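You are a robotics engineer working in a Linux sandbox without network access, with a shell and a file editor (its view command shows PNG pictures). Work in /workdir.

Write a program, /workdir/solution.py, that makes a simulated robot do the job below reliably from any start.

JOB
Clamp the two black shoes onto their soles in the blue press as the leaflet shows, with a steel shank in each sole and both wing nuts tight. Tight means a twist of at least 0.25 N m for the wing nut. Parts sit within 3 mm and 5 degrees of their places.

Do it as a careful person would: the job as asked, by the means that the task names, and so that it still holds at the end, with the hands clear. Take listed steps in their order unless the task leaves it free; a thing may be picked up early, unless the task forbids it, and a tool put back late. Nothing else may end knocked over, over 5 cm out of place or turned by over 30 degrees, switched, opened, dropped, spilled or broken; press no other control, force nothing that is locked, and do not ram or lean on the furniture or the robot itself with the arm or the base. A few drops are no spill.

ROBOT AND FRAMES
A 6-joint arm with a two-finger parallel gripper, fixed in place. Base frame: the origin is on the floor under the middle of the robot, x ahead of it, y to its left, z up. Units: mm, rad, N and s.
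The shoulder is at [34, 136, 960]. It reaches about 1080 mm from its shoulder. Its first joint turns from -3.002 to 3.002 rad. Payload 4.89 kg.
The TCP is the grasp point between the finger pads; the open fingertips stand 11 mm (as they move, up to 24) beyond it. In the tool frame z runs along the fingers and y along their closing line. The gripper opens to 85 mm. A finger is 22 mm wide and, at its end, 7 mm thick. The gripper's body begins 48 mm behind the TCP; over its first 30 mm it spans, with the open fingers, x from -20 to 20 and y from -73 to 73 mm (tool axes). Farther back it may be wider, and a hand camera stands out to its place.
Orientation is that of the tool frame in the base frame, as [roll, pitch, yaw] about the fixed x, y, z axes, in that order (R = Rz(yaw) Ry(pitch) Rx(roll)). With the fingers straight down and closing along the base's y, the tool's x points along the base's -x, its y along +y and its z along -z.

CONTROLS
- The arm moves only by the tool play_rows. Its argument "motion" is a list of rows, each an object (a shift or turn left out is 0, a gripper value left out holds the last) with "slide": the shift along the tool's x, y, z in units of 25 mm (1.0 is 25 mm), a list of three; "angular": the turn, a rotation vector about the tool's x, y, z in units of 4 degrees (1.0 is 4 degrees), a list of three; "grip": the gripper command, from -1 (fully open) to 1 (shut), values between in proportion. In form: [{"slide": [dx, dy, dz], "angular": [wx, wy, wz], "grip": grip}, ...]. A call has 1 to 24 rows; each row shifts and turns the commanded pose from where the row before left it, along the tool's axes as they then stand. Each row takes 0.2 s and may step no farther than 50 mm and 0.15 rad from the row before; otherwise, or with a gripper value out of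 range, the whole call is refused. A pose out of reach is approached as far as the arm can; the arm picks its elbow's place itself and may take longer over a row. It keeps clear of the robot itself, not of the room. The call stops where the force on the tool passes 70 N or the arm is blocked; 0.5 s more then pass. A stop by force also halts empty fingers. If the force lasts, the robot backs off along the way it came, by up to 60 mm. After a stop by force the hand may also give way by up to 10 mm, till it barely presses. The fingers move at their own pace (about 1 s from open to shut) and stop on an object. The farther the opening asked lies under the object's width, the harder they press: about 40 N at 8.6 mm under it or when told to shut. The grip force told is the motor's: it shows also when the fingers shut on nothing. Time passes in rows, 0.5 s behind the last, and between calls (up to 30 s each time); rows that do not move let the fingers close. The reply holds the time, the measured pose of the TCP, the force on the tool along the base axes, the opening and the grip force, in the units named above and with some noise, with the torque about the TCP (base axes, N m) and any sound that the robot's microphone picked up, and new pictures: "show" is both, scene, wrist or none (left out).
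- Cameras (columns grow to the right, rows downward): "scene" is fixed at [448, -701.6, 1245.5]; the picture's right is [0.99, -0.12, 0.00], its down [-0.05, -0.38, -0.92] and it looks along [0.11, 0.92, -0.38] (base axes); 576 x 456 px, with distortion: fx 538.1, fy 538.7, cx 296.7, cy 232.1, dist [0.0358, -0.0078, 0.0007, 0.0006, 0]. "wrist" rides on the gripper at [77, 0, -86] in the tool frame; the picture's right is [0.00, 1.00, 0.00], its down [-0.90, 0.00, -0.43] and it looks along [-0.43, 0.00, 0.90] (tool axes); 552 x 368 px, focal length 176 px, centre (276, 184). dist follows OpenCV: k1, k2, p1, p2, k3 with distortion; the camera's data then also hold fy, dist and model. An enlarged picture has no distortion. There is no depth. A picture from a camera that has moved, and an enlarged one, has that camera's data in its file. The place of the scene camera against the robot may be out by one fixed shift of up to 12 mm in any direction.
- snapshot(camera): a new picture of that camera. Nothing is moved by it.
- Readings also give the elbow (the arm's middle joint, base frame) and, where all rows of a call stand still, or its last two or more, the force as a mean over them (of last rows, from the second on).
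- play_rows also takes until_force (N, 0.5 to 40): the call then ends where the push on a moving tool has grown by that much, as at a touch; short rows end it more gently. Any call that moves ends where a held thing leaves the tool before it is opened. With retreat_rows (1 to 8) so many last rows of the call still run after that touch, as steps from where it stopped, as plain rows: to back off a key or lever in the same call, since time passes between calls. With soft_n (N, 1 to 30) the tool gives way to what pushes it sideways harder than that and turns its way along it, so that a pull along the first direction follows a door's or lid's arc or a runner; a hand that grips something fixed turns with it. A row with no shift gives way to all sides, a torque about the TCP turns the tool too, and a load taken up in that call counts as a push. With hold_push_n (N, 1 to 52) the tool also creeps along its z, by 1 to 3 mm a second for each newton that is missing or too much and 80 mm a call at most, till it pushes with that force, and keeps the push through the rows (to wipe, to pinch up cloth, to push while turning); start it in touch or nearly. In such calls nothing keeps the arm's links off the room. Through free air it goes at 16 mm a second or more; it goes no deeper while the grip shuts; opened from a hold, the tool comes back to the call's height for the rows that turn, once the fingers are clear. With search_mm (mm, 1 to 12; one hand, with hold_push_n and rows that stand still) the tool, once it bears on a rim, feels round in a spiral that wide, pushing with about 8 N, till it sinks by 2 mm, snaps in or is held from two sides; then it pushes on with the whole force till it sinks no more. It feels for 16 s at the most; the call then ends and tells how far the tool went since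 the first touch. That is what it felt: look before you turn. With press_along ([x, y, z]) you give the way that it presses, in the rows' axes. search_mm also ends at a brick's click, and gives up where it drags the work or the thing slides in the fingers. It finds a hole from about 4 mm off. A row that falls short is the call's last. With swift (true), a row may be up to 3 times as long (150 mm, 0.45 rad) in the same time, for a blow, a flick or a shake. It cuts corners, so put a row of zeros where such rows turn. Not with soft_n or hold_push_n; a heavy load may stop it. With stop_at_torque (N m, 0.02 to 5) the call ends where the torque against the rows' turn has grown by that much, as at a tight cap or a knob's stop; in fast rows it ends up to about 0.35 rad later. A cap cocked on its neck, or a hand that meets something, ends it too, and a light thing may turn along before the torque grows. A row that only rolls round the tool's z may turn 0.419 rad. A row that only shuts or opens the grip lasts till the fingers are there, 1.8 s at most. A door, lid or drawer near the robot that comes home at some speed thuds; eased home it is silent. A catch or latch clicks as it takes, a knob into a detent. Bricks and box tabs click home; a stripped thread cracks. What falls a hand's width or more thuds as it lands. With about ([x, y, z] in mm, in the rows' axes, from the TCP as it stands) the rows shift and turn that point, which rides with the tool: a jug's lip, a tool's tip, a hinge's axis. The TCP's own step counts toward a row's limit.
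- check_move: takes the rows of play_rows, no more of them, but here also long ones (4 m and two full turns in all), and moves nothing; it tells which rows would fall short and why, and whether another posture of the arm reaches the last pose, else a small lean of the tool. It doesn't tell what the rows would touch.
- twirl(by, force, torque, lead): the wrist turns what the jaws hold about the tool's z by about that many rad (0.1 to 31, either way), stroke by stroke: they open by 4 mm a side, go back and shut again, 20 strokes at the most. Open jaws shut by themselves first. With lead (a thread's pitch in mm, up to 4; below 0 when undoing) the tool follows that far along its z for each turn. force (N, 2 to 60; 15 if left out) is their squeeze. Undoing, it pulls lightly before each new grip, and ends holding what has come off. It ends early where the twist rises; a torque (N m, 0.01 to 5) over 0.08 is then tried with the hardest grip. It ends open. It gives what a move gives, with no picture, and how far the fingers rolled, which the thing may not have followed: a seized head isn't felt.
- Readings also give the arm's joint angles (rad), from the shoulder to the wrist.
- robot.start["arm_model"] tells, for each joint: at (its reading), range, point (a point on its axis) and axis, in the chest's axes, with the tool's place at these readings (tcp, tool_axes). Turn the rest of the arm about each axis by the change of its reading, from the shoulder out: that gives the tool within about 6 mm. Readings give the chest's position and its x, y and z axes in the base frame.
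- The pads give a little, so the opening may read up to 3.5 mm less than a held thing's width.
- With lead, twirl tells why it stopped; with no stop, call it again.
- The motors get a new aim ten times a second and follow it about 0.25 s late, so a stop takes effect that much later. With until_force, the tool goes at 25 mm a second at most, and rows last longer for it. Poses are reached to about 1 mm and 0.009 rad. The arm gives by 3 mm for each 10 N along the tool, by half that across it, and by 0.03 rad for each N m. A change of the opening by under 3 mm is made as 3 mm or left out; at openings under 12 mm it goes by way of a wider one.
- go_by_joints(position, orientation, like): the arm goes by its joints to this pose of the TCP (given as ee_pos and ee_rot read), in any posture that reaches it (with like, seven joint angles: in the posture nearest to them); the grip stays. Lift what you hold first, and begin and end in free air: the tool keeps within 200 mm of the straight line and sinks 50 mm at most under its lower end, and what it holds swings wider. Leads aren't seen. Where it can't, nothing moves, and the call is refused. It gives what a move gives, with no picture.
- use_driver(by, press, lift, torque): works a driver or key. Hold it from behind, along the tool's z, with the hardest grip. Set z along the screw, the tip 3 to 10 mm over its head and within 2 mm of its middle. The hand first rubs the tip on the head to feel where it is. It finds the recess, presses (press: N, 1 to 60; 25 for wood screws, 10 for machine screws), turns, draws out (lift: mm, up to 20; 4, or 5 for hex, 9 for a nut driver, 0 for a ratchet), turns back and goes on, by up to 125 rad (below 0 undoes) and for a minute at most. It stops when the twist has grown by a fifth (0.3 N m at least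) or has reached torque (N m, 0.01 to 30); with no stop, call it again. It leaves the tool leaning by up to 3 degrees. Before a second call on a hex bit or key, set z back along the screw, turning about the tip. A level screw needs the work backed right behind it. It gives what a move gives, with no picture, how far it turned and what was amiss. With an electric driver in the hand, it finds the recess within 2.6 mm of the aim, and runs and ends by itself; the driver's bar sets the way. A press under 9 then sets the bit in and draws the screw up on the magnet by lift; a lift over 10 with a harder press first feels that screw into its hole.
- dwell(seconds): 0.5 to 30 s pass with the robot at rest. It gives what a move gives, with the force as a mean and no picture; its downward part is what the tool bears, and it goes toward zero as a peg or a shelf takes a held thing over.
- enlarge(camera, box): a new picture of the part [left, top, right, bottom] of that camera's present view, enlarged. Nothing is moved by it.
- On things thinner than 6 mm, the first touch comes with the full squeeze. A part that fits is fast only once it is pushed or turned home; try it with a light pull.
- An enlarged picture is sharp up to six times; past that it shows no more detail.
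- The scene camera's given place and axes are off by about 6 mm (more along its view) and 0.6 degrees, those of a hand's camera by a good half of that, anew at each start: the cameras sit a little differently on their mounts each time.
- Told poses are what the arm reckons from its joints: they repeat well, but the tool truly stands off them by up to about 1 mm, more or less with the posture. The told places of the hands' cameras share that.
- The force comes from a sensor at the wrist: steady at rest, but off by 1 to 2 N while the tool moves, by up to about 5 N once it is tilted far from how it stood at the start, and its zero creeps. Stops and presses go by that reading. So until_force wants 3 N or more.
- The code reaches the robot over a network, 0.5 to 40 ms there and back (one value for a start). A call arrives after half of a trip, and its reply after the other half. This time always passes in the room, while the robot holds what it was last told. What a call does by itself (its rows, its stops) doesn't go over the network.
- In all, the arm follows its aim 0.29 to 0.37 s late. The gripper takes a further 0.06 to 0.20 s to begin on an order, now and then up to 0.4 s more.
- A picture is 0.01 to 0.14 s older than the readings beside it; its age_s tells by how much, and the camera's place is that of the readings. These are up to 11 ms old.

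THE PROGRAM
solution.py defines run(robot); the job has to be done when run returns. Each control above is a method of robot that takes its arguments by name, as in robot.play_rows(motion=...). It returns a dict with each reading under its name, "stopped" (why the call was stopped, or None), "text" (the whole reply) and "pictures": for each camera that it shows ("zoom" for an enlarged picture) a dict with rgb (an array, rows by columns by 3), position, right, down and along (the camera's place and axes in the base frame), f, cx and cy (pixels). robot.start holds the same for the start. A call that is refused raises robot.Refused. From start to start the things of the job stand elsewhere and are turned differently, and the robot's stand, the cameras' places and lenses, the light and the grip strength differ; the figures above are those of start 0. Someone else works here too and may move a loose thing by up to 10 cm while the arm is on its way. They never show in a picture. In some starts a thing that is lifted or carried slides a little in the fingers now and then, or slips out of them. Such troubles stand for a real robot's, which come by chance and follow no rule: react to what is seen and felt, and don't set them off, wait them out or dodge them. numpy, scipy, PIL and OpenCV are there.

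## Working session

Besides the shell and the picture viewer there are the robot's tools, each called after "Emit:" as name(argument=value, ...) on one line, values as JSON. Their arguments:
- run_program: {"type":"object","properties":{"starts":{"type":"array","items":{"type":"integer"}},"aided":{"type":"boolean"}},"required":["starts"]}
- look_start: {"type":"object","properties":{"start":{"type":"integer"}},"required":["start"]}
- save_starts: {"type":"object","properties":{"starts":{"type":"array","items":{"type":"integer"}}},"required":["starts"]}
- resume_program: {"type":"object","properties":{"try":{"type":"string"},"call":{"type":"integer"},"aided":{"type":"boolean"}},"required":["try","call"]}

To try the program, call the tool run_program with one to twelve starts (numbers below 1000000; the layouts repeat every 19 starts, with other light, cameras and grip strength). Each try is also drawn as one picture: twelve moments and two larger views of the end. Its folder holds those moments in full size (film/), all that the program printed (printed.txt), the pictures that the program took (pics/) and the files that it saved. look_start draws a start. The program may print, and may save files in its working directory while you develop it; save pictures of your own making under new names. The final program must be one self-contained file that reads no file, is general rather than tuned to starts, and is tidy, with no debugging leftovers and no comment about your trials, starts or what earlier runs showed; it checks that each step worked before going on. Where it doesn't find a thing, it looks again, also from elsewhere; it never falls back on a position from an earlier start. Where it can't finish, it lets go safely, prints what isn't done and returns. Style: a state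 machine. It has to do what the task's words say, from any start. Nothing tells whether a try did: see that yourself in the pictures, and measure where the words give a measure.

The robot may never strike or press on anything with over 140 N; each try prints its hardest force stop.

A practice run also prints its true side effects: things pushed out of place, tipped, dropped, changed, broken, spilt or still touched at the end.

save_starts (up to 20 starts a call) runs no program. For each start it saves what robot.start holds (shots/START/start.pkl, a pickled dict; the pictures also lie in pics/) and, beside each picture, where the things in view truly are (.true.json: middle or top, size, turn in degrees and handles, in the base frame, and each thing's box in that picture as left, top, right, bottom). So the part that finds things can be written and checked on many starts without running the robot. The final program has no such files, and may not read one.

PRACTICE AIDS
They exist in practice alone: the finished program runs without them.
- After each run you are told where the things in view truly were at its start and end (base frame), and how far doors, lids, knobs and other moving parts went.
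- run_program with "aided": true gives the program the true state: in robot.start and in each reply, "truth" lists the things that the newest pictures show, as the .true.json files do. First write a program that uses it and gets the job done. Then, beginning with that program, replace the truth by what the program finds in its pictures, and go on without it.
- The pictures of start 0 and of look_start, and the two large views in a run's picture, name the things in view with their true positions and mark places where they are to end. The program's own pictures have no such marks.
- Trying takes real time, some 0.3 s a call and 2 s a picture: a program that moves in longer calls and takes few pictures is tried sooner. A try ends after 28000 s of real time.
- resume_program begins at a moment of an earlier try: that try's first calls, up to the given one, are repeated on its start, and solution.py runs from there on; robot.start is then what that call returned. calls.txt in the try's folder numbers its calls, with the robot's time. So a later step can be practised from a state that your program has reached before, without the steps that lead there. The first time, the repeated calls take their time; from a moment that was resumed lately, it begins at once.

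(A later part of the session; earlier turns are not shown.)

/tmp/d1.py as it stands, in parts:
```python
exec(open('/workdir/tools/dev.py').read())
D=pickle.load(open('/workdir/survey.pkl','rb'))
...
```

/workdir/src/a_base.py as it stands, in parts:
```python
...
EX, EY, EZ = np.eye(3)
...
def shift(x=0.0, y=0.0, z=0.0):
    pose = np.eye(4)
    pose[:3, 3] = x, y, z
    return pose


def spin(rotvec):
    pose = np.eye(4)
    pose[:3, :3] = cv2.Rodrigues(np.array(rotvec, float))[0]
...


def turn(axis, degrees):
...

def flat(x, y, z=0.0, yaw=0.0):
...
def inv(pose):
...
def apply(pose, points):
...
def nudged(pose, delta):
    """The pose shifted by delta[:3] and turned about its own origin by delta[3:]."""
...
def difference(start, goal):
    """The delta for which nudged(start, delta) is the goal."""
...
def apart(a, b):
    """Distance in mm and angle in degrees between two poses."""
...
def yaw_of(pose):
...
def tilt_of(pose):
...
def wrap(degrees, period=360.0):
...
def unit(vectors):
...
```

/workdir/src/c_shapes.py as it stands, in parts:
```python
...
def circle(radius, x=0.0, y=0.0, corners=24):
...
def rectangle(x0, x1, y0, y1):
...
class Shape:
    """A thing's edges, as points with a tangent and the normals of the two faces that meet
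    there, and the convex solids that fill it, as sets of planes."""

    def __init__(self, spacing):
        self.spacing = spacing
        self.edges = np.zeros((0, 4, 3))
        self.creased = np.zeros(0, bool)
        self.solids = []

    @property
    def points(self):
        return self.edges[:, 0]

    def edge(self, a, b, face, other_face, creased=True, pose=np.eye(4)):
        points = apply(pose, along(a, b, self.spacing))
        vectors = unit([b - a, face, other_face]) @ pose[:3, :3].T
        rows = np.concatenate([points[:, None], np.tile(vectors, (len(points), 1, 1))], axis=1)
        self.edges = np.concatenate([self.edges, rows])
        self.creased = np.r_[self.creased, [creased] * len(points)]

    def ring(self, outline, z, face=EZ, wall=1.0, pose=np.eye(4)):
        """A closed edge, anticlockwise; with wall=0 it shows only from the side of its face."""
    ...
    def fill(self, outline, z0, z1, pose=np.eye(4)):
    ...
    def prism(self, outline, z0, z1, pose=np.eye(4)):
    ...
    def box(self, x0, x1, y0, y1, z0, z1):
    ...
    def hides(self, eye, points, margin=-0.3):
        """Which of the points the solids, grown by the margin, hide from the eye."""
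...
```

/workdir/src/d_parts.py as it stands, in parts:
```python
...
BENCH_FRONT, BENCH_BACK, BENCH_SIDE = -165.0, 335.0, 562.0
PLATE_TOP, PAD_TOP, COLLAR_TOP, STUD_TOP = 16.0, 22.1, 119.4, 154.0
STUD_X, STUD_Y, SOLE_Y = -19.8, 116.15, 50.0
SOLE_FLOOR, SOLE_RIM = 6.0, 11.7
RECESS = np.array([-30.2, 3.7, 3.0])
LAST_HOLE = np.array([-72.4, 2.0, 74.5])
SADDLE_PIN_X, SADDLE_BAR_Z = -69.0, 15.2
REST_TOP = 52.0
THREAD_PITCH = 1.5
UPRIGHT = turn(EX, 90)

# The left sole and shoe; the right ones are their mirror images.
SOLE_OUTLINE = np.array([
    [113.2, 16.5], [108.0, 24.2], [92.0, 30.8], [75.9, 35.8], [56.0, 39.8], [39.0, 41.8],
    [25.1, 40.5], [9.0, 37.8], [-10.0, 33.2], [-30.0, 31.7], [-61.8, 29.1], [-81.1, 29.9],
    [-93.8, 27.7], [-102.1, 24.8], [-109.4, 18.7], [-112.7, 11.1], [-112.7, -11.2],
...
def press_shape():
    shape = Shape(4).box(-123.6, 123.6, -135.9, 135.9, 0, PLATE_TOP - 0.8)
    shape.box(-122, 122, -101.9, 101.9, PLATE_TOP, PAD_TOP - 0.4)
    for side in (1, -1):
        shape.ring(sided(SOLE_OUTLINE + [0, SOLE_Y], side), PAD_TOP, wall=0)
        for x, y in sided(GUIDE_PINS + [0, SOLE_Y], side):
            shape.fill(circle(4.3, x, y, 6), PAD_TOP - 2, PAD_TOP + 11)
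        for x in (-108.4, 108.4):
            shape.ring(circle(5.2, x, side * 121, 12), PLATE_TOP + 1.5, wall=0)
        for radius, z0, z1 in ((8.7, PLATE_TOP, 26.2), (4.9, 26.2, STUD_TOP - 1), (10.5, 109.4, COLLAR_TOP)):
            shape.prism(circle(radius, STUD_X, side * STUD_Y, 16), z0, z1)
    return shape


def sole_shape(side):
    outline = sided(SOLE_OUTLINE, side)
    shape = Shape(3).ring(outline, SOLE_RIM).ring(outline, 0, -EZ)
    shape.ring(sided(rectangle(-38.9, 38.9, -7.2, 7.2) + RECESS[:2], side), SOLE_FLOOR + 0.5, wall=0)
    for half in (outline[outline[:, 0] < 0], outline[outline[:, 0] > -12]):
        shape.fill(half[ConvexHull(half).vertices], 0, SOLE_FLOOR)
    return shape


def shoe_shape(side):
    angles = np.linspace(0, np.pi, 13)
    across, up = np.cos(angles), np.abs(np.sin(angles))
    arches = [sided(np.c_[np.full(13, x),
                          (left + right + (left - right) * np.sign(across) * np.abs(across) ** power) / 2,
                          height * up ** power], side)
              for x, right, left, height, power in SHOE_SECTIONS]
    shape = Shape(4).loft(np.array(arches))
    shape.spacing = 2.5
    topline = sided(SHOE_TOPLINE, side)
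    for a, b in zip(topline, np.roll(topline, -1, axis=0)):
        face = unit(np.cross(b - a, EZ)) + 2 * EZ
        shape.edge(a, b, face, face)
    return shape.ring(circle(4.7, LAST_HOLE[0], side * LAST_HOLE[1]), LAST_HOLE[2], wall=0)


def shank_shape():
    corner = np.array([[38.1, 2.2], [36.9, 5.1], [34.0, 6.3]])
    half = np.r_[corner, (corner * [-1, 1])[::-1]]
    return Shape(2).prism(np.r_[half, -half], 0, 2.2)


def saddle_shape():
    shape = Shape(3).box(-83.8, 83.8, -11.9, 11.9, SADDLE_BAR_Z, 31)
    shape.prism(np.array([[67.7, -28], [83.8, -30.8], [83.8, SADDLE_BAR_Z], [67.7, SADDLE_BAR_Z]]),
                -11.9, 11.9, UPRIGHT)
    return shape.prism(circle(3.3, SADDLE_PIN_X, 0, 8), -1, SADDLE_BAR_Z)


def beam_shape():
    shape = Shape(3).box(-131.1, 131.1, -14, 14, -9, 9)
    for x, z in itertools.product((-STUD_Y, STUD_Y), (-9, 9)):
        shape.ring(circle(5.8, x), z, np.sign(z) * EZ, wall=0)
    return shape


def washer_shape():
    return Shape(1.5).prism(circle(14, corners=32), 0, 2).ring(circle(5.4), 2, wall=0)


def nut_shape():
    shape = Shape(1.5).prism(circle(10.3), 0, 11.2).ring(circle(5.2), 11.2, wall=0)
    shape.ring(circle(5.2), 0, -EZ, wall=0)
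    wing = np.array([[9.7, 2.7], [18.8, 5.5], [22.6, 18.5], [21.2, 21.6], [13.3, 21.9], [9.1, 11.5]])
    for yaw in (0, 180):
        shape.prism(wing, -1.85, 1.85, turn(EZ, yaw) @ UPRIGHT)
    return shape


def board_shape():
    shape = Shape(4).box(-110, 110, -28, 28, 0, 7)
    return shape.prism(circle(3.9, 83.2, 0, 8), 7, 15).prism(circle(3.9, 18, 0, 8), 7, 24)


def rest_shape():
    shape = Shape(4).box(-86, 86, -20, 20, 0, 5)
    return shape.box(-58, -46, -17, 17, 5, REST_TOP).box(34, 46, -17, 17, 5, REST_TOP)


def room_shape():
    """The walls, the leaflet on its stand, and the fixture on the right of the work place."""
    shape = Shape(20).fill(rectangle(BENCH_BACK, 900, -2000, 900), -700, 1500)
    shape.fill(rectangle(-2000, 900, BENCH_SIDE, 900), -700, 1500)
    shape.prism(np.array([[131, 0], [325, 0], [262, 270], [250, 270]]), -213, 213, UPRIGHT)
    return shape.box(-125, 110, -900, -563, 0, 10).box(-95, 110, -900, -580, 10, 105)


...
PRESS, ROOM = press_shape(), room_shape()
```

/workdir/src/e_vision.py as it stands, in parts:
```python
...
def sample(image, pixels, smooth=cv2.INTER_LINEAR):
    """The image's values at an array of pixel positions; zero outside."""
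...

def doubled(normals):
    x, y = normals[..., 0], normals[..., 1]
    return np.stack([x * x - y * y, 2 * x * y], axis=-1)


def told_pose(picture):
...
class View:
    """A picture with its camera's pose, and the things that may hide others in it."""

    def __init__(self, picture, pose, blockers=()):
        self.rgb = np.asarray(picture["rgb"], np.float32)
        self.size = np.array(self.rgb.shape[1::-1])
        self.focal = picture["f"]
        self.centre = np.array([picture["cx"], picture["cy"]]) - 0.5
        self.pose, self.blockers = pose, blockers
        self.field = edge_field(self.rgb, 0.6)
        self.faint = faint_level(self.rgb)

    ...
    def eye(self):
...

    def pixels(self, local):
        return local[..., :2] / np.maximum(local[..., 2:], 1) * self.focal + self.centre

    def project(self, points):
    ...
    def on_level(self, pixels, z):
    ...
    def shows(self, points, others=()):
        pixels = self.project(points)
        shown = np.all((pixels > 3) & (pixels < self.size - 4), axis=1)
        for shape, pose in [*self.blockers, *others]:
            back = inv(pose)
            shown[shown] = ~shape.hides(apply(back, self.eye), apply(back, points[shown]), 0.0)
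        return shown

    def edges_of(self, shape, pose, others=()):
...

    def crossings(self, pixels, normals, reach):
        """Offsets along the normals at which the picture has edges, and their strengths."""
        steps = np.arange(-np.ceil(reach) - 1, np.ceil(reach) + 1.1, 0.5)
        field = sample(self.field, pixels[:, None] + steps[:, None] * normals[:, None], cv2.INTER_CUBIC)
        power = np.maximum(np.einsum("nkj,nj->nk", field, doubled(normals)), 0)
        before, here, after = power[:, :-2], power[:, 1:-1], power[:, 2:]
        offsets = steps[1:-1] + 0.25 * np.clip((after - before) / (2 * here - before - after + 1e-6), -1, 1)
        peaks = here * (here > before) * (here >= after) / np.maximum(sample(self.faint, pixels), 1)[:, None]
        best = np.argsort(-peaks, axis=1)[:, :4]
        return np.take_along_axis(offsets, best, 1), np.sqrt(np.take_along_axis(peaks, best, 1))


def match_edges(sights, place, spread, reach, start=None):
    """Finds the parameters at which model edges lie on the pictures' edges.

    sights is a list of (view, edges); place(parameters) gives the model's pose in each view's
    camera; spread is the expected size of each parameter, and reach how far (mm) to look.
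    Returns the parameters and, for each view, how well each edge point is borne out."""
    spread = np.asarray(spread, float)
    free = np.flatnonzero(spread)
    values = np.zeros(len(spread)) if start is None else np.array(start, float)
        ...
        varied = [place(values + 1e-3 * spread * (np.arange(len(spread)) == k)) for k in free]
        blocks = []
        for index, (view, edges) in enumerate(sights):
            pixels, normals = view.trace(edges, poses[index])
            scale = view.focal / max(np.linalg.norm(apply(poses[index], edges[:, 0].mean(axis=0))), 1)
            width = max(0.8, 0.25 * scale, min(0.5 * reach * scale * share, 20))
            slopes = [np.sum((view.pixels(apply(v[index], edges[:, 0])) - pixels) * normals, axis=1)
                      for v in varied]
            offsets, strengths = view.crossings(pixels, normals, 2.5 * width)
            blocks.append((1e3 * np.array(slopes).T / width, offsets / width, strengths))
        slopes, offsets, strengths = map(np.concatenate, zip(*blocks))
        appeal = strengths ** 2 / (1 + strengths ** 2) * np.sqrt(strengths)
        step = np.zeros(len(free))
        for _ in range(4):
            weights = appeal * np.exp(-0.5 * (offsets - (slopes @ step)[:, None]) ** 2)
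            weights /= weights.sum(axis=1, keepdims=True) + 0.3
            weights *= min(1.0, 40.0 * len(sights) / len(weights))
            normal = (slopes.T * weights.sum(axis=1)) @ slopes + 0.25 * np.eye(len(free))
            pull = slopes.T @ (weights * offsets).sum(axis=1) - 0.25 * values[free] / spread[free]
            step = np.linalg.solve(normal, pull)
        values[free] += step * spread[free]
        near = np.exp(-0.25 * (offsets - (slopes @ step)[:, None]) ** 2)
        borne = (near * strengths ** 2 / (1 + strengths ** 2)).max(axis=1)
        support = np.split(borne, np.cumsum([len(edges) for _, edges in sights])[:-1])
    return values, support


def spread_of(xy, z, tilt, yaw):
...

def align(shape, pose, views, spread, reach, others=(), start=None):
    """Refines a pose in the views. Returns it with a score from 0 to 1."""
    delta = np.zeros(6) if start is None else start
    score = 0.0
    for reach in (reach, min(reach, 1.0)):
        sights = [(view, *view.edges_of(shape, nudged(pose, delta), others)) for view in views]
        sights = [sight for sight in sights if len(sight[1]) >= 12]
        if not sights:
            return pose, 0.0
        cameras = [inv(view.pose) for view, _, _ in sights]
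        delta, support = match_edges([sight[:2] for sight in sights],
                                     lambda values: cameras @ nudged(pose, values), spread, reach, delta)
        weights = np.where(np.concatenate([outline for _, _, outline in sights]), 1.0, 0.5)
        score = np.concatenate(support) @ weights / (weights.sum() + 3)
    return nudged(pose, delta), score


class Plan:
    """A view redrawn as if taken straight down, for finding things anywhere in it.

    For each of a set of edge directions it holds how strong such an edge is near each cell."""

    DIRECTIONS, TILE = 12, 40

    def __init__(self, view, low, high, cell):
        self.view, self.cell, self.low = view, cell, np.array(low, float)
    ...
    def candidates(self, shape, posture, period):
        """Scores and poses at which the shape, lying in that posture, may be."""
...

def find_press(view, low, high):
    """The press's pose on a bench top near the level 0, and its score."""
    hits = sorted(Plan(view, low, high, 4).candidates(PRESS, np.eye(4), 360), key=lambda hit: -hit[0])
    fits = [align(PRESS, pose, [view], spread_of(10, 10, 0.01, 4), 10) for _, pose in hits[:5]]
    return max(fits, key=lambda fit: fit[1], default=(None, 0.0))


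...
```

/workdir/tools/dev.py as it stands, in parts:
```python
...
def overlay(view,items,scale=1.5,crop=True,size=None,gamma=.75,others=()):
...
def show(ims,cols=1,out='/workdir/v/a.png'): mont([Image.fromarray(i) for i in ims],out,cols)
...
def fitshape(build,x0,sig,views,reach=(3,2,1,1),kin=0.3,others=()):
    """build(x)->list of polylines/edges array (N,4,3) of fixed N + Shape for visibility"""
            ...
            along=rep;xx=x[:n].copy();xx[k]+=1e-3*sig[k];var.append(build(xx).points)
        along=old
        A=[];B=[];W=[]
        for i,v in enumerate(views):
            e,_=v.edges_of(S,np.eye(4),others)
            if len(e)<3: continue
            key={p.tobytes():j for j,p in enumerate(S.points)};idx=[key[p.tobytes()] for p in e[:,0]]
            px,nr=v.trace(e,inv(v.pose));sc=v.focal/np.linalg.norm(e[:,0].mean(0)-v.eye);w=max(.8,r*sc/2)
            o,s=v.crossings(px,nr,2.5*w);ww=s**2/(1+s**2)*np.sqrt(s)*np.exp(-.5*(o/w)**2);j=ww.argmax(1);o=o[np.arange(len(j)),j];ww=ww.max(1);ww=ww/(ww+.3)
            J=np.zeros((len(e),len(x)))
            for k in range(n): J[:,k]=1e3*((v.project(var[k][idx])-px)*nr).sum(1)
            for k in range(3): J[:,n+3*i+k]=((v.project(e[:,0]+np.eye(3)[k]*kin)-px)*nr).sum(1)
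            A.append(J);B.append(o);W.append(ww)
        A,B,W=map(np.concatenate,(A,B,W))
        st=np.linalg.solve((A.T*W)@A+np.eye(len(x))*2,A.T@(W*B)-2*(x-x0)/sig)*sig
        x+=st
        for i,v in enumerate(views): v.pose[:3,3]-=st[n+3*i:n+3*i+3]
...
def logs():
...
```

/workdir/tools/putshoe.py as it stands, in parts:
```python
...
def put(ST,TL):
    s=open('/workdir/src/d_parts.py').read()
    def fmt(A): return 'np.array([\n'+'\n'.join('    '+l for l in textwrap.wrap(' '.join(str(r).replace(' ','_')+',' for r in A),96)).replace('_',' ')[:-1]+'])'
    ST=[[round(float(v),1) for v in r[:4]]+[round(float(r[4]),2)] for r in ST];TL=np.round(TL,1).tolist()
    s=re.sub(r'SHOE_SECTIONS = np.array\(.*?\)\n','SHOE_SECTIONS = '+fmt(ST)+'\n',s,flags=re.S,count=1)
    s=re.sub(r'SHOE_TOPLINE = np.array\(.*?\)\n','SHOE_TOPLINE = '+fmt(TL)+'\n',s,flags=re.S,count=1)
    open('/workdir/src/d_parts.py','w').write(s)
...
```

```bash
cd /workdir && python3 - <<'E'
s=open('src/c_shapes.py').read()
s=s.replace('''    there, and the convex solids that fill it, as sets of planes."""
''','''    there, the convex solids that fill it, as sets of planes, and its colours."""
''').replace('''        self.solids = []

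''','''        self.solids = []
        self.tints, self.skin = (), np.zeros((0, 3))

''').replace('''    def edge(self, a, b,''','''    def painted(self, skin, *tints):
        """Sets the thing's colours, and points at which they show."""
        self.skin, self.tints = np.array(skin, float), tints
        return self

    def edge(self, a, b,''')
open('src/c_shapes.py','w').write(s)

s=open('src/d_parts.py').read()
s=s.replace('''UPRIGHT = turn(EX, 90)
''','''UPRIGHT = turn(EX, 90)

# Colours as log(red / green) and log(green / blue), against the footprints on the press.
GUM, BRASS, RED = (0.33, 0.55), (0.22, 0.8), (0.81, 0.01)
DARK_WOOD, PALE_WOOD, GREY = (0.25, 0.34), (0.1, 0.23), (-0.03, -0.08)
''')
s=s.replace('''0, SOLE_FLOOR)
    return shape
''','''0, SOLE_FLOOR)
    return shape.painted(np.c_[0.85 * outline, np.full(len(outline), SOLE_FLOOR)], GUM)
''')
s=s.replace('''    return shape.ring(circle(4.7, LAST_HOLE[0], side * LAST_HOLE[1]), LAST_HOLE[2], wall=0)
''','''    shape.ring(circle(4.7, LAST_HOLE[0], side * LAST_HOLE[1]), LAST_HOLE[2], wall=0)
    return shape.painted(np.linspace([-90, 0, 50], [100, 0, 15], 20), GREY, PALE_WOOD)
''')
s=s.replace('''    return Shape(2).prism(np.r_[half, -half], 0, 2.2)
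''','''    shape = Shape(2).prism(np.r_[half, -half], 0, 2.2)
    return shape.painted(np.linspace([-34, -3, 2], [34, 3, 2], 20), GREY)
''')
s=s.replace('''    return shape.prism(circle(3.3, SADDLE_PIN_X, 0, 8), -1, SADDLE_BAR_Z)
''','''    shape.prism(circle(3.3, SADDLE_PIN_X, 0, 8), -1, SADDLE_BAR_Z)
    skin = np.r_[np.linspace([-78, 0, 23], [76, 0, 23], 16), np.linspace([76, 0, 10], [76, 0, -22], 8)]
    return shape.painted(skin, DARK_WOOD)
''')
s=s.replace('''np.sign(z) * EZ, wall=0)
    return shape
''','''np.sign(z) * EZ, wall=0)
    return shape.painted(np.linspace([-105, -8, 0], [105, 8, 0], 20), RED)
''')
s=s.replace('''    return Shape(1.5).prism(circle(14, corners=32), 0, 2).ring(circle(5.4), 2, wall=0)
''','''    shape = Shape(1.5).prism(circle(14, corners=32), 0, 2).ring(circle(5.4), 2, wall=0)
    return shape.painted(np.c_[circle(10), np.full(24, 2)], GREY)
''')
s=s.replace('''turn(EZ, yaw) @ UPRIGHT)
    return shape
''','''turn(EZ, yaw) @ UPRIGHT)
    return shape.painted(np.c_[circle(7.8), np.full(24, 10)], BRASS)
''')
s=s.replace('''    return shape.prism(circle(3.9, 83.2, 0, 8), 7, 15).prism(circle(3.9, 18, 0, 8), 7, 24)
''','''    shape.prism(circle(3.9, 83.2, 0, 8), 6, 15).prism(circle(3.9, 18, 0, 8), 6, 24)
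    return shape.painted(np.c_[circle(1) * [100, 24], np.full(24, 6)], GREY)
''').replace("box(-110, 110, -28, 28, 0, 7)","box(-110, 110, -28, 28, 0, 6)")
s=s.replace('''    return shape.box(-58, -46, -17, 17, 5, REST_TOP).box(34, 46, -17, 17, 5, REST_TOP)
''','''    shape.box(-58, -46, -17, 17, 5, REST_TOP).box(34, 46, -17, 17, 5, REST_TOP)
    return shape.painted(np.c_[circle(1) * [80, 16], np.full(24, 5)], PALE_WOOD)
''')
open('src/d_parts.py','w').write(s)

s=open('src/e_vision.py').read()
s=s.replace('''def doubled(normals):''','''def tint_of(levels):
    return levels[..., :2] - levels[..., 1:]


def doubled(normals):''')
s=s.replace('''    def __init__(self, picture, pose, blockers=()):
''','''    def __init__(self, picture, pose, white=(0.0, 0.0), blockers=()):
''').replace('''        self.pose, self.blockers = pose, blockers
''','''        self.pose, self.white, self.blockers = pose, np.array(white), blockers
        self.levels = np.log(cv2.GaussianBlur(self.rgb, (0, 0), 0.8) + 6)
        self.likeness = functools.cache(self.likeness)
''')
s=s.replace('''    def pixels(self, local):''','''    def likeness(self, tints, grown=1):
        """For each pixel, from 0 to 1, how well it fits one of the colours, glare included."""
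        best = np.full(self.faint.shape, 0.0 if tints else 1.0, np.float32)
        for tint in tints:
            red, green = self.white + tint
            expected = np.minimum(self.levels[..., 2:] + np.float32([red + green, green, 0]), np.log(259))
            error = tint_of(self.levels - expected) / ([0.04, 0.06] + 0.1 * np.abs(tint))
            best = np.maximum(best, np.exp(-0.5 * np.sum(error ** 2, axis=2)), dtype=np.float32)
        return cv2.dilate(np.minimum(1.5 * best, 1), np.ones((grown, grown)))

    def pixels(self, local):''')
i=s.index('    def crossings');j=s.index('def match_edges')
s=s[:i]+'''    def crossings(self, pixels, normals, reach, tints=()):
        """Offsets along the normals at which the picture has edges, their strengths, and
        from 0 to 1 how credible each is as an edge of a thing of these colours."""
        steps = np.arange(-np.ceil(reach) - 1, np.ceil(reach) + 1.1, 0.5)
        spots = pixels[:, None] + steps[:, None] * normals[:, None]
        power = np.maximum(np.einsum("nkj,nj->nk", sample(self.field, spots, cv2.INTER_CUBIC), doubled(normals)), 0)
        before, here, after = power[:, :-2], power[:, 1:-1], power[:, 2:]
        offsets = steps[1:-1] + 0.25 * np.clip((after - before) / (2 * here - before - after + 1e-6), -1, 1)
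        peaks = here * (here > before) * (here >= after) / np.maximum(sample(self.faint, pixels), 1)[:, None]
        credit = peaks / (1 + peaks) * (0.3 + 0.7 * sample(self.likeness(tints, 5), spots[:, 1:-1]))
        best = np.argsort(-peaks * credit, axis=1)[:, :4]
        return [np.take_along_axis(values, best, 1) for values in (offsets, np.sqrt(peaks), credit)]


'''+s[j:]
s=s.replace("def match_edges(sights, place, spread, reach, start=None):","def match_edges(sights, place, spread, reach, start=None, tints=()):")
s=s.replace('''            offsets, strengths = view.crossings(pixels, normals, 2.5 * width)
            blocks.append((1e3 * np.array(slopes).T / width, offsets / width, strengths))
        slopes, offsets, strengths = map(np.concatenate, zip(*blocks))
        appeal = strengths ** 2 / (1 + strengths ** 2) * np.sqrt(strengths)
''','''            offsets, strengths, credit = view.crossings(pixels, normals, 2.5 * width, tints)
            blocks.append((1e3 * np.array(slopes).T / width, offsets / width, strengths, credit))
        slopes, offsets, strengths, credit = map(np.concatenate, zip(*blocks))
        appeal = credit * np.sqrt(strengths)
''').replace("borne = (near * strengths ** 2 / (1 + strengths ** 2)).max(axis=1)","borne = (near * credit).max(axis=1)")
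s=s.replace("lambda values: cameras @ nudged(pose, values), spread, reach, delta)","lambda values: cameras @ nudged(pose, values),\n                                     spread, reach, delta, shape.tints)")
s=s.replace('''def find_press(''','''def colour_match(shape, pose, view, others=()):
    """From 0 to 1, how well the picture has the thing's colours where it would show."""
    skin = apply(pose, shape.skin)
    skin = skin[view.shows(skin, others)]
    return float(sample(view.likeness(shape.tints), view.project(skin)).mean()) if len(skin) > 3 else 0.0


def find_press(''')
open('src/e_vision.py','w').write(s)
s=open('tools/dev.py').read()
s=s.replace("o,s=v.crossings(px,nr,2.5*w);ww=s**2/(1+s**2)*np.sqrt(s)","o,s,cr=v.crossings(px,nr,2.5*w);ww=cr*np.sqrt(s)")
open('tools/dev.py','w').write(s)
E
cat > /tmp/d3.py <<'E'
exec(open('/tmp/d1.py').read().split('for s in map')[0])
def build(p):
    s=Shape(3).box(-86,86,-20,20,0,p[0]);return s.box(p[1],p[2],-p[5],p[5],p[0],p[6]).box(p[3],p[4],-p[5],p[5],p[0],p[6])
ims=[]
for s in (2,8,16,0):
    d=D[s];V=[View(*v) for v in d['views'][7:]]
    n,c,yaw,_=[t for t in d['truth'] if 'right saddle rest' in t[0]][0]
    T,sc=align(rest_shape(),flat(c[0],c[1],0,yaw),V,spread_of(1,.1,.1,1),2)
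    for v in V: v.pose=inv(T)@v.pose
    p=fitshape(build,[5,-58,-46,34,46,17,52],2,V);print(p)
    ims+=[overlay(v,[(build(p),np.eye(4))],size=(300,400)) for v in V[1:]]
show(ims,4)
E
python3 /tmp/d3.py
```

```text
rms px 0.444205818203673 w 0.8509257995688236 kin 0.4316959954355475
[  4.89 -57.93 -46.02  34.58  46.15  16.41  50.88]
rms px 0.4980457614305639 w 0.8617519688975672 kin 0.9886587855515813
[  5.18 -57.78 -46.23  34.5   46.05  16.15  51.16]
rms px 0.488021865358292 w 0.8429939690695499 kin 0.5334483362236786
[  4.81 -58.09 -45.92  34.85  46.21  16.19  51.03]
rms px 0.452224214572569 w 0.8096095943917034 kin 0.5712777526842973
[  4.74 -58.21 -45.97  34.56  46.16  16.01  50.78]
```

```bash
cd /workdir && python3 - <<'E'
s=open('src/c_shapes.py').read()
s=s.replace('''    def painted(self''','''    @functools.cached_property
    def bounds(self):
        return np.array([self.points.min(axis=0), self.points.max(axis=0)])

    @functools.cached_property
    def ball(self):
        middle = self.bounds.mean(axis=0)
        return middle, np.linalg.norm(self.points - middle, axis=1).max()

    def painted(self''')
s+='''

def clearance(bodies, obstacles, enough):
    """The least gap between two lists of (shape, pose), up to enough."""
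    least = enough
    for (body, body_pose), (obstacle, obstacle_pose) in itertools.product(bodies, obstacles):
        relative = inv(obstacle_pose) @ body_pose
        span = np.linalg.norm(apply(relative, body.ball[0]) - obstacle.ball[0])
        if span > body.ball[1] + obstacle.ball[1] + least:
            continue
        for solid, points in ((obstacle, apply(relative, body.points)),
                              (body, apply(inv(relative), obstacle.points))):
            near = np.all((points > solid.bounds[0] - enough) & (points < solid.bounds[1] + enough), axis=1)
            if near.any():
                least = min(least, solid.distance(points[near]).min())
    return least
'''
open('src/c_shapes.py','w').write(s)

s=open('src/d_parts.py').read()
s=s.replace('''    shape = Shape(20).fill(rectangle(BENCH_BACK, 900, -2000, 900), -700, 1500)
    shape.fill(rectangle(-2000, 900, BENCH_SIDE, 900), -700, 1500)
''','''    shape = Shape(500).box(BENCH_BACK, 900, -2000, 900, -700, 1500).box(-2000, 900, BENCH_SIDE, 900, -700, 1500)
    shape.spacing = 15
''').replace("-17, 17, 5, REST_TOP","-16.3, 16.3, 5, REST_TOP").replace("REST_TOP = 52.0","REST_TOP = 51.5")
s=s.replace("shape.fill(circle(4.3, x, y, 6), PAD_TOP - 2, PAD_TOP + 11)","shape.fill(circle(4.3, x, y, 6), PAD_TOP - 2, PAD_TOP + GUIDE_HEIGHT)").replace("SOLE_FLOOR, SOLE_RIM = 6.0, 11.7","SOLE_FLOOR, SOLE_RIM, GUIDE_HEIGHT = 6.0, 11.7, 11.0")
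open('src/d_parts.py','w').write(s)

s=open('src/e_vision.py').read()
i=s.index('def align(');j=s.index('class Plan')
s=s[:i]+'''def align(shape, pose, views, spread, reach, others=(), frame=None, start=None):
    """Refines a pose in the views. Returns it with a score from 0 to 1.

    The spread holds along and about the axes of the frame: by default the bench's, at the thing."""
    frame = shift(*pose[:3, 3]) if frame is None else frame
    in_frame = inv(frame) @ pose
    delta, score = np.zeros(6) if start is None else start, 0.0

    def moved(values):
        return frame @ shift(*values[:3]) @ spin(values[3:]) @ in_frame

    for distance in (reach, min(reach, 1.0)):
        sights = [(view, *view.edges_of(shape, moved(delta), others)) for view in views]
        sights = [sight for sight in sights if len(sight[1]) >= 12]
        if not sights:
            return pose, 0.0
        cameras = [inv(view.pose) for view, _, _ in sights]
        delta, support = match_edges([sight[:2] for sight in sights], lambda values: cameras @ moved(values),
                                     spread, distance, delta, shape.tints)
        weights = np.where(np.concatenate([outline for _, _, outline in sights]), 1.0, 0.5)
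        score = np.concatenate(support) @ weights / (weights.sum() + 3)
    return moved(delta), score


'''+s[j:]
s=s.replace('''        for shape, pose in [*self.blockers, *others]:
            back = inv(pose)
            shown[shown] = ~shape.hides(apply(back, self.eye), apply(back, points[shown]), 0.0)
''','''        rays = unit(points - self.eye)
        for shape, pose in [*self.blockers, *others]:
            back, toward = inv(pose), apply(pose, shape.ball[0]) - self.eye
            near = shown & (toward @ toward - (rays @ toward) ** 2 < shape.ball[1] ** 2)
            if near.any():
                shown[near] = ~shape.hides(apply(back, self.eye), apply(back, points[near]), -0.3)
''')
s=s.replace("        self.likeness = functools.cache(self.likeness)\n","        self.likeness, self.plan = functools.cache(self.likeness), functools.cache(self.plan)\n")
s=s.replace('''    def pixels(self, local):''','''    def plan(self, cell):
        """The part of the bench that lies well in view."""
        corners = self.on_level(rectangle(0, self.size[0], 0, self.size[1]), 0)[:, :2]
        low = np.max([corners.min(axis=0), self.eye[:2] - [360, 230], [BENCH_FRONT - 10, -680]], axis=0)
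        high = np.min([corners.max(axis=0), self.eye[:2] + [360, 230], [BENCH_BACK, BENCH_SIDE]], axis=0)
        return Plan(self, low, np.maximum(high, low + 50), cell)

    def pixels(self, local):''')
open('src/e_vision.py','w').write(s)
E
cat > src/f_bench.py <<'E'


# ---------------------------------------------------------------- what lies on the bench

SEEN = 0.55


class Thing:
    """A loose thing, the ways it can lie, and its pose when last seen.

    It looks the same after a turn by period about its z; cell is the size of its details, and
    wobble how many degrees it may lean out of a posture."""

    def __init__(self, kind, shape, postures, period=360, cell=3.0, wobble=1.0, side=0):
        self.kind, self.shape, self.side = kind, shape, side
        self.postures, self.period, self.cell, self.wobble = postures, period, cell, wobble
        self.pose = None

    def rate(self, pose, views, others, reach):
        """The pose refined in the nearest views, and a score for its edges and colours."""
        views = sorted(views, key=lambda view: np.linalg.norm(view.eye - pose[:3, 3]))[:3]
        yaw = np.degrees(reach / self.shape.ball[1]) if self.period else 0
        pose, score = align(self.shape, pose, views, spread_of(reach, reach, self.wobble, yaw), reach, others)
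        colour = max(colour_match(self.shape, pose, view, others) for view in views)
        return pose, score * min(1.0, 0.4 + colour)

    def search(self, views, others):
        """The likeliest pose anywhere in the views, and its score."""
        hits = [(score * min(1.0, 0.3 + colour_match(self.shape, pose, view)), pose)
                for view in views for posture in self.postures
                for score, pose in sorted(view.plan(self.cell).candidates(self.shape, posture, self.period),
                                          key=lambda hit: -hit[0])[:25]]
        tried = []
        for _, pose in sorted(hits, key=lambda hit: -hit[0]):
            skin = apply(pose, self.shape.skin)
            if any(np.linalg.norm(skin - apply(other, self.shape.skin), axis=1).mean() < 3 for other in tried):
                continue
            if any(np.mean(shape.distance(apply(inv(at), skin)) < (6 if shape is self.shape else -1.5)) > 0.5
                   for shape, at in others):
                continue
            tried.append(pose)
            if len(tried) == 10:
                break
        fits = [self.rate(pose, views, others, 6) for pose in tried]
        fits = [fit for fit in fits if all(shape is not self.shape or apart(fit[0], at)[0] > 12 for shape, at in others)]
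        return max(fits, key=lambda fit: fit[1], default=(None, 0.0))


def loose_things():
    """Everything that may lie on the bench, the easiest to find first."""
    level = [np.eye(4)]
    saddle_postures = [shift(z=12) @ turn(EX, 90), shift(z=12) @ turn(EX, -90), shift(z=37),
                       shift(z=18) @ turn(EY, -10.7), shift(z=31) @ turn(EX, 180)]
    pairs = [("board", board_shape(), level),
             ("shank", shank_shape(), [shift(z=2), shift(z=18)], 180, 2.0),
             ("washer", washer_shape(), [shift(z=2), shift(z=18)], 0, 2.0),
             ("nut", nut_shape(), [shift(z=3)], 180, 1.3, 6.0),
             ("saddle", saddle_shape(), saddle_postures, 360, 2.0, 6.0),
             ("rest", rest_shape(), level)]
    return [Thing("beam", beam_shape(), [shift(z=9)], 180),
            *(Thing("shoe", shoe_shape(side), level, side=side) for side in (1, -1)),
            *(Thing("sole", sole_shape(side), level, side=side) for side in (1, -1)),
            *(Thing(*pair) for pair in pairs for _ in range(2))]
E
cat > tools/evalsurvey.py <<'E'
exec(open('/workdir/tools/dev.py').read())
D=pickle.load(open('/workdir/survey.pkl','rb'))
KEY={'sole':'gum','shoe':'black','saddle':'press saddle'}
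for s in map(int,sys.argv[1:]):
    d=D[s];v=View(*d['views'][1]);t=time.time()
    wb=np.median(tint_of(sample(v.levels,v.project(np.linspace([-90,50,22],[30,50,22],20)))),0)
    V=[View(*v,wb) for v in d['views'][4:]];things=loose_things();out=[]
    for th in things:
        others=[(PRESS,np.eye(4)),(ROOM,np.eye(4))]+[(o.shape,o.pose) for o in things if o.pose is not None]
        T,sc=th.search(V,others)
        if sc>SEEN: th.pose=T
        if T is None: out.append(th.kind+' NONE');continue
        c=apply(T,th.shape.bounds.mean(0));tr=[x for x in d['truth'] if KEY.get(th.kind,th.kind) in x[0]]
        e=min([(c-x[1],wrap(yaw_of(T)-x[2],th.period or 1),tilt_of(T)-x[3]) for x in tr],key=lambda e:np.linalg.norm(e[0]),default=(np.ones(3)*99,0,0))
        ok=np.linalg.norm(e[0][:2])<3 and abs(e[0][2])<5 and abs(e[1])<5 and abs(e[2])<8 or th.kind in('rest','board') and np.linalg.norm(e[0])>150 and sc>.68
        out.append(f'{th.kind[:3]} {sc:.2f}'[:4]+f'{sc*100:.0f}'+('' if ok else f' <<{c.astype(int)} {e[0].round(0)} {e[1]:.0f} {e[2]:.0f}>>'))
    print(s,f'{time.time()-t:.0f}s',*out)
    pickle.dump([t.pose for t in things],open(f'/workdir/v/poses{s}.pkl','wb'))
E
export OMP_NUM_THREADS=1 OPENBLAS_NUM_THREADS=1; python3 tools/evalsurvey.py 0 1 2 3 4 5 6 7 8 > /tmp/o1 2>&1 & python3 tools/evalsurvey.py 9 10 11 12 13 14 15 16 17 18 >/tmp/o2 2>&1; wait; cat /tmp/o1 /tmp/o2 | sed 's/  */ /g'
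```

```text
0 45s bea 76 sho 84 sho 77 sol 80 sol 80 boa 82 boa 77 sha 95 sha 89 was 96 was 87 nut 77 nut 67 sad 79 sad 68 <<[ -73 -513 9] [ 0. -4. -7.] -0 -18>> res 82 res 80
1 49s bea 63 sho 74 sho 80 sol 78 sol 85 boa 73 boa 69 sha 94 sha 82 was 95 was 86 nut 77 nut 68 <<[-63 250 12] [ 0. -1. -5.] 0 -1>> sad 80 sad 76 <<[-46 476 5] [-2. 2. -7.] 0 -1>> res 85 res 76
2 40s bea 71 sho 77 sho 77 sol 78 sol 82 boa 75 boa 73 sha 95 sha 89 was 94 was 92 nut 73 nut 70 sad 75 sad 73 res 83 res 80
3 43s bea 70 sho 73 sho 74 sol 71 sol 75 boa 75 boa 73 sha 92 sha 86 was 93 was 89 nut 66 nut 37 sad 72 sad 70 res 78 res 75
4 44s bea 75 sho 79 sho 82 sol 83 sol 84 boa 75 boa 71 sha 94 sha 84 <<[ -82 -278 7] [ 20. 4. -11.] -0 2>> was 94 was 89 nut 75 nut 68 sad 80 sad 79 res 84 res 80
5 40s bea 70 sho 75 sho 70 sol 81 sol 81 boa 81 boa 73 sha 85 sha 80 was 88 was 80 <<[-106 -256 8] [ 13. 114. -11.] -0 1>> nut 75 nut 72 sad 78 sad 73 res 78 res 77
6 41s bea 77 sho 76 sho 77 sol 77 sol 81 boa 73 boa 71 sha 94 sha 91 was 95 was 94 nut 70 nut 69 sad 78 sad 76 res 84 res 77
7 42s bea 66 sho 74 sho 79 sol 79 sol 83 boa 75 boa 74 sha 94 sha 84 was 94 was 86 nut 76 <<[ 53 535 4] [ 0. 2. -6.] -0 4>> nut 74 sad 75 sad 73 res 81 res 78
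8 40s bea 77 sho 78 sho 78 sol 78 sol 80 boa 78 boa 74 <<[-112 332 6] [-2. -0. -5.] 0 3>> sha 89 sha 80 was 89 was 80 nut 74 nut 71 sad 66 <<[174 435 10] [-16. -43. -2.] 179 -2>> sad 50 res 81 res 76
9 46s bea 70 sho 70 sho 70 sol 73 sol 77 boa 75 boa 68 sha 90 sha 88 <<[ 134 -173 7] [244. 88. -11.] 3 3>> was 92 was 90 nut 66 nut 63 sad 76 sad 67 res 81 res 74
10 49s bea 72 sho 77 sho 78 sol 75 sol 79 boa 77 boa 71 sha 94 sha 94 was 94 was 94 nut 71 nut 70 sad 79 sad 74 res 79 res 77
11 38s bea 74 sho 79 sho 79 sol 79 sol 82 boa 73 boa 72 sha 95 sha 91 was 95 was 93 nut 73 nut 70 sad 87 sad 68 res 81 res 41 <<[ 124 -448 26] [92. -0. 0.] -0 0>>
12 40s bea 72 sho 78 sho 81 sol 76 sol 83 boa 73 boa 72 sha 96 sha 94 was 95 was 95 nut 71 nut 71 sad 83 sad 82 <<[ 31 -486 35] [ 1. -3. -1.] 0 4>> res 74 res 41 <<[ 7 453 25] [-52. -1. -0.] -180 2>>
13 39s bea 73 sho 76 sho 82 sol 74 sol 78 boa 74 boa 73 sha 94 sha 92 was 95 was 94 nut 74 nut 67 sad 78 <<[ 38 -478 36] [ 1. -4. 0.] 0 5>> sad 74 res 79 res 64
14 38s bea 74 sho 80 sho 80 sol 78 sol 82 boa 73 boa 71 sha 95 sha 94 was 95 was 94 nut 77 nut 69 sad 81 sad 79 res 82 res 73
15 43s bea 75 sho 79 sho 79 sol 80 sol 80 boa 76 boa 70 sha 95 sha 93 was 94 was 94 nut 74 nut 71 sad 79 sad 60 <<[101 443 38] [-33. -1. 1.] 0 1>> res 83 res 67 <<[135 443 27] [ 0. -0. 1.] -180 1>>
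16 38s bea 70 sho 79 sho 78 sol 79 sol 83 boa 77 boa 74 sha 94 sha 94 was 96 was 96 nut 77 nut 74 sad 84 sad 74 <<[ 159 -533 13] [-10. -44. 2.] 1 1>> res 85 res 25 <<[-50 276 28] [-126. -213. 3.] -98 3>>
17 38s bea 74 sho 80 sho 79 sol 79 sol 83 boa 73 boa 71 sha 95 sha 95 was 95 was 95 nut 74 nut 71 sad 85 sad 76 <<[ 85 482 38] [-0. 3. 1.] -180 6>> res 68 res 68 <<[ 1 -479 25] [-12. -0. 0.] -180 1>>
18 43s bea 75 sho 81 sho 78 <<[ 64 -363 38] [ 3. -1. 2.] -0 1>> sol 80 sol 82 boa 78 boa 73 sha 92 sha 89 was 93 was 92 nut 75 nut 72 sad 81 sad 79 res 82 res 78
```

```bash
cd /workdir && cat > /tmp/c2.py <<'E'
exec(open('/workdir/tools/dev.py').read())
M=shift(76.7,0,-86.9);M[:3,:3]=Rotation.from_euler('xyz',[-25.47,0,90],degrees=True).as_matrix()
A=[]
for s,f in list(logs().items()):
    L=pickle.load(open(f,'rb'))
    a=np.array([difference(l['tool']@M,told_pose(l['pic']))*[1,1,1,57,57,57] for l in L]);A.append(a-np.median(a,0))
print(np.abs(A).max(0).T);print(np.std(A,0).T)
D=pickle.load(open('/workdir/survey.pkl','rb'));things=loose_things();ims=[]
for s,i in ((12,14),(13,13),(0,14),(3,12),(1,0),(1,12)):
    T=pickle.load(open(f'/workdir/v/poses{s}.pkl','rb'))[i]
    if T is None: T=flat(-75,-510,0,47)
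    V=sorted([View(*v) for v in D[s]['views'][4:]],key=lambda v:np.linalg.norm(v.eye-T[:3,3]))[:3]
    ims+=[overlay(v,[(things[i].shape,T)],size=(160,330)) for v in V]
show(ims,9)
E
python3 /tmp/c2.py; python3 -m cProfile -s tottime tools/evalsurvey.py 2 | head -22 | cut -c1-130
```

```text
[[0.36 0.33 0.35 0.3  0.33 0.39 0.4  0.39 0.43 0.4 ]
 [0.45 0.48 0.39 0.27 0.33 0.3  0.46 0.4  0.22 0.47]
 [0.33 0.33 0.26 0.3  0.22 0.29 0.43 0.5  0.41 0.95]
 [0.08 0.09 0.06 0.09 0.09 0.07 0.08 0.04 0.11 0.09]
 [0.08 0.1  0.08 0.06 0.07 0.1  0.1  0.07 0.08 0.09]
 [0.13 0.07 0.08 0.07 0.09 0.08 0.08 0.08 0.07 0.09]]
[[0.15 0.15 0.16 0.13 0.14 0.17 0.16 0.14 0.17 0.18]
 [0.15 0.16 0.17 0.11 0.13 0.17 0.18 0.15 0.13 0.18]
 [0.14 0.14 0.12 0.17 0.11 0.1  0.17 0.17 0.2  0.25]
 [0.03 0.04 0.03 0.04 0.03 0.02 0.03 0.01 0.04 0.03]
 [0.04 0.04 0.03 0.03 0.03 0.03 0.04 0.03 0.03 0.04]
 [0.05 0.04 0.04 0.03 0.03 0.03 0.03 0.03 0.03 0.04]]
2 41s bea 71 sho 77 sho 77 sol 78 sol 82 boa 75 boa 73 sha 95 sha 89 was 94 was 92 nut 73 nut 70 sad 75 sad 73 res 83 res 80
         4803777 function calls (4788701 primitive calls) in 42.015 seconds

   Ordered by: internal time

   ncalls  tottime  percall  cumtime  percall filename:lineno(function)
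      174   15.729    0.090   30.911    0.178 e_vision.py:220(candidates)
   220421   12.783    0.000   12.783    0.000 {method 'reduce' of 'numpy.ufunc' objects}
    15024    1.130    0.000    1.130    0.000 e_vision.py:241(<genexpr>)
    16673    0.865    0.000    0.865    0.000 {method 'argsort' of 'numpy.ndarray' objects}
     6657    0.838    0.000    3.022    0.000 e_vision.py:111(crossings)
      327    0.715    0.002    6.113    0.019 e_vision.py:125(match_edges)
    24783    0.623    0.000    0.623    0.000 {remap}
     4287    0.555    0.000    0.964    0.000 c_shapes.py:104(hides)
       80    0.526    0.007    1.001    0.013 e_vision.py:62(likeness)
       18    0.513    0.029    1.298    0.072 e_vision.py:199(__init__)
    63342    0.509    0.000    0.509    0.000 e_vision.py:79(pixels)
   105532    0.495    0.000    0.516    0.000 a_base.py:51(apply)
    36481    0.422    0.000    0.468    0.000 _methods.py:98(_clip)
    37031    0.334    0.000    0.334    0.000 {Rodrigues}
   113933    0.218    0.000    0.297    0.000 _twodim_base_impl.py:176(eye)
     5304    0.210    0.000    0.210    0.000 {dilate}
```

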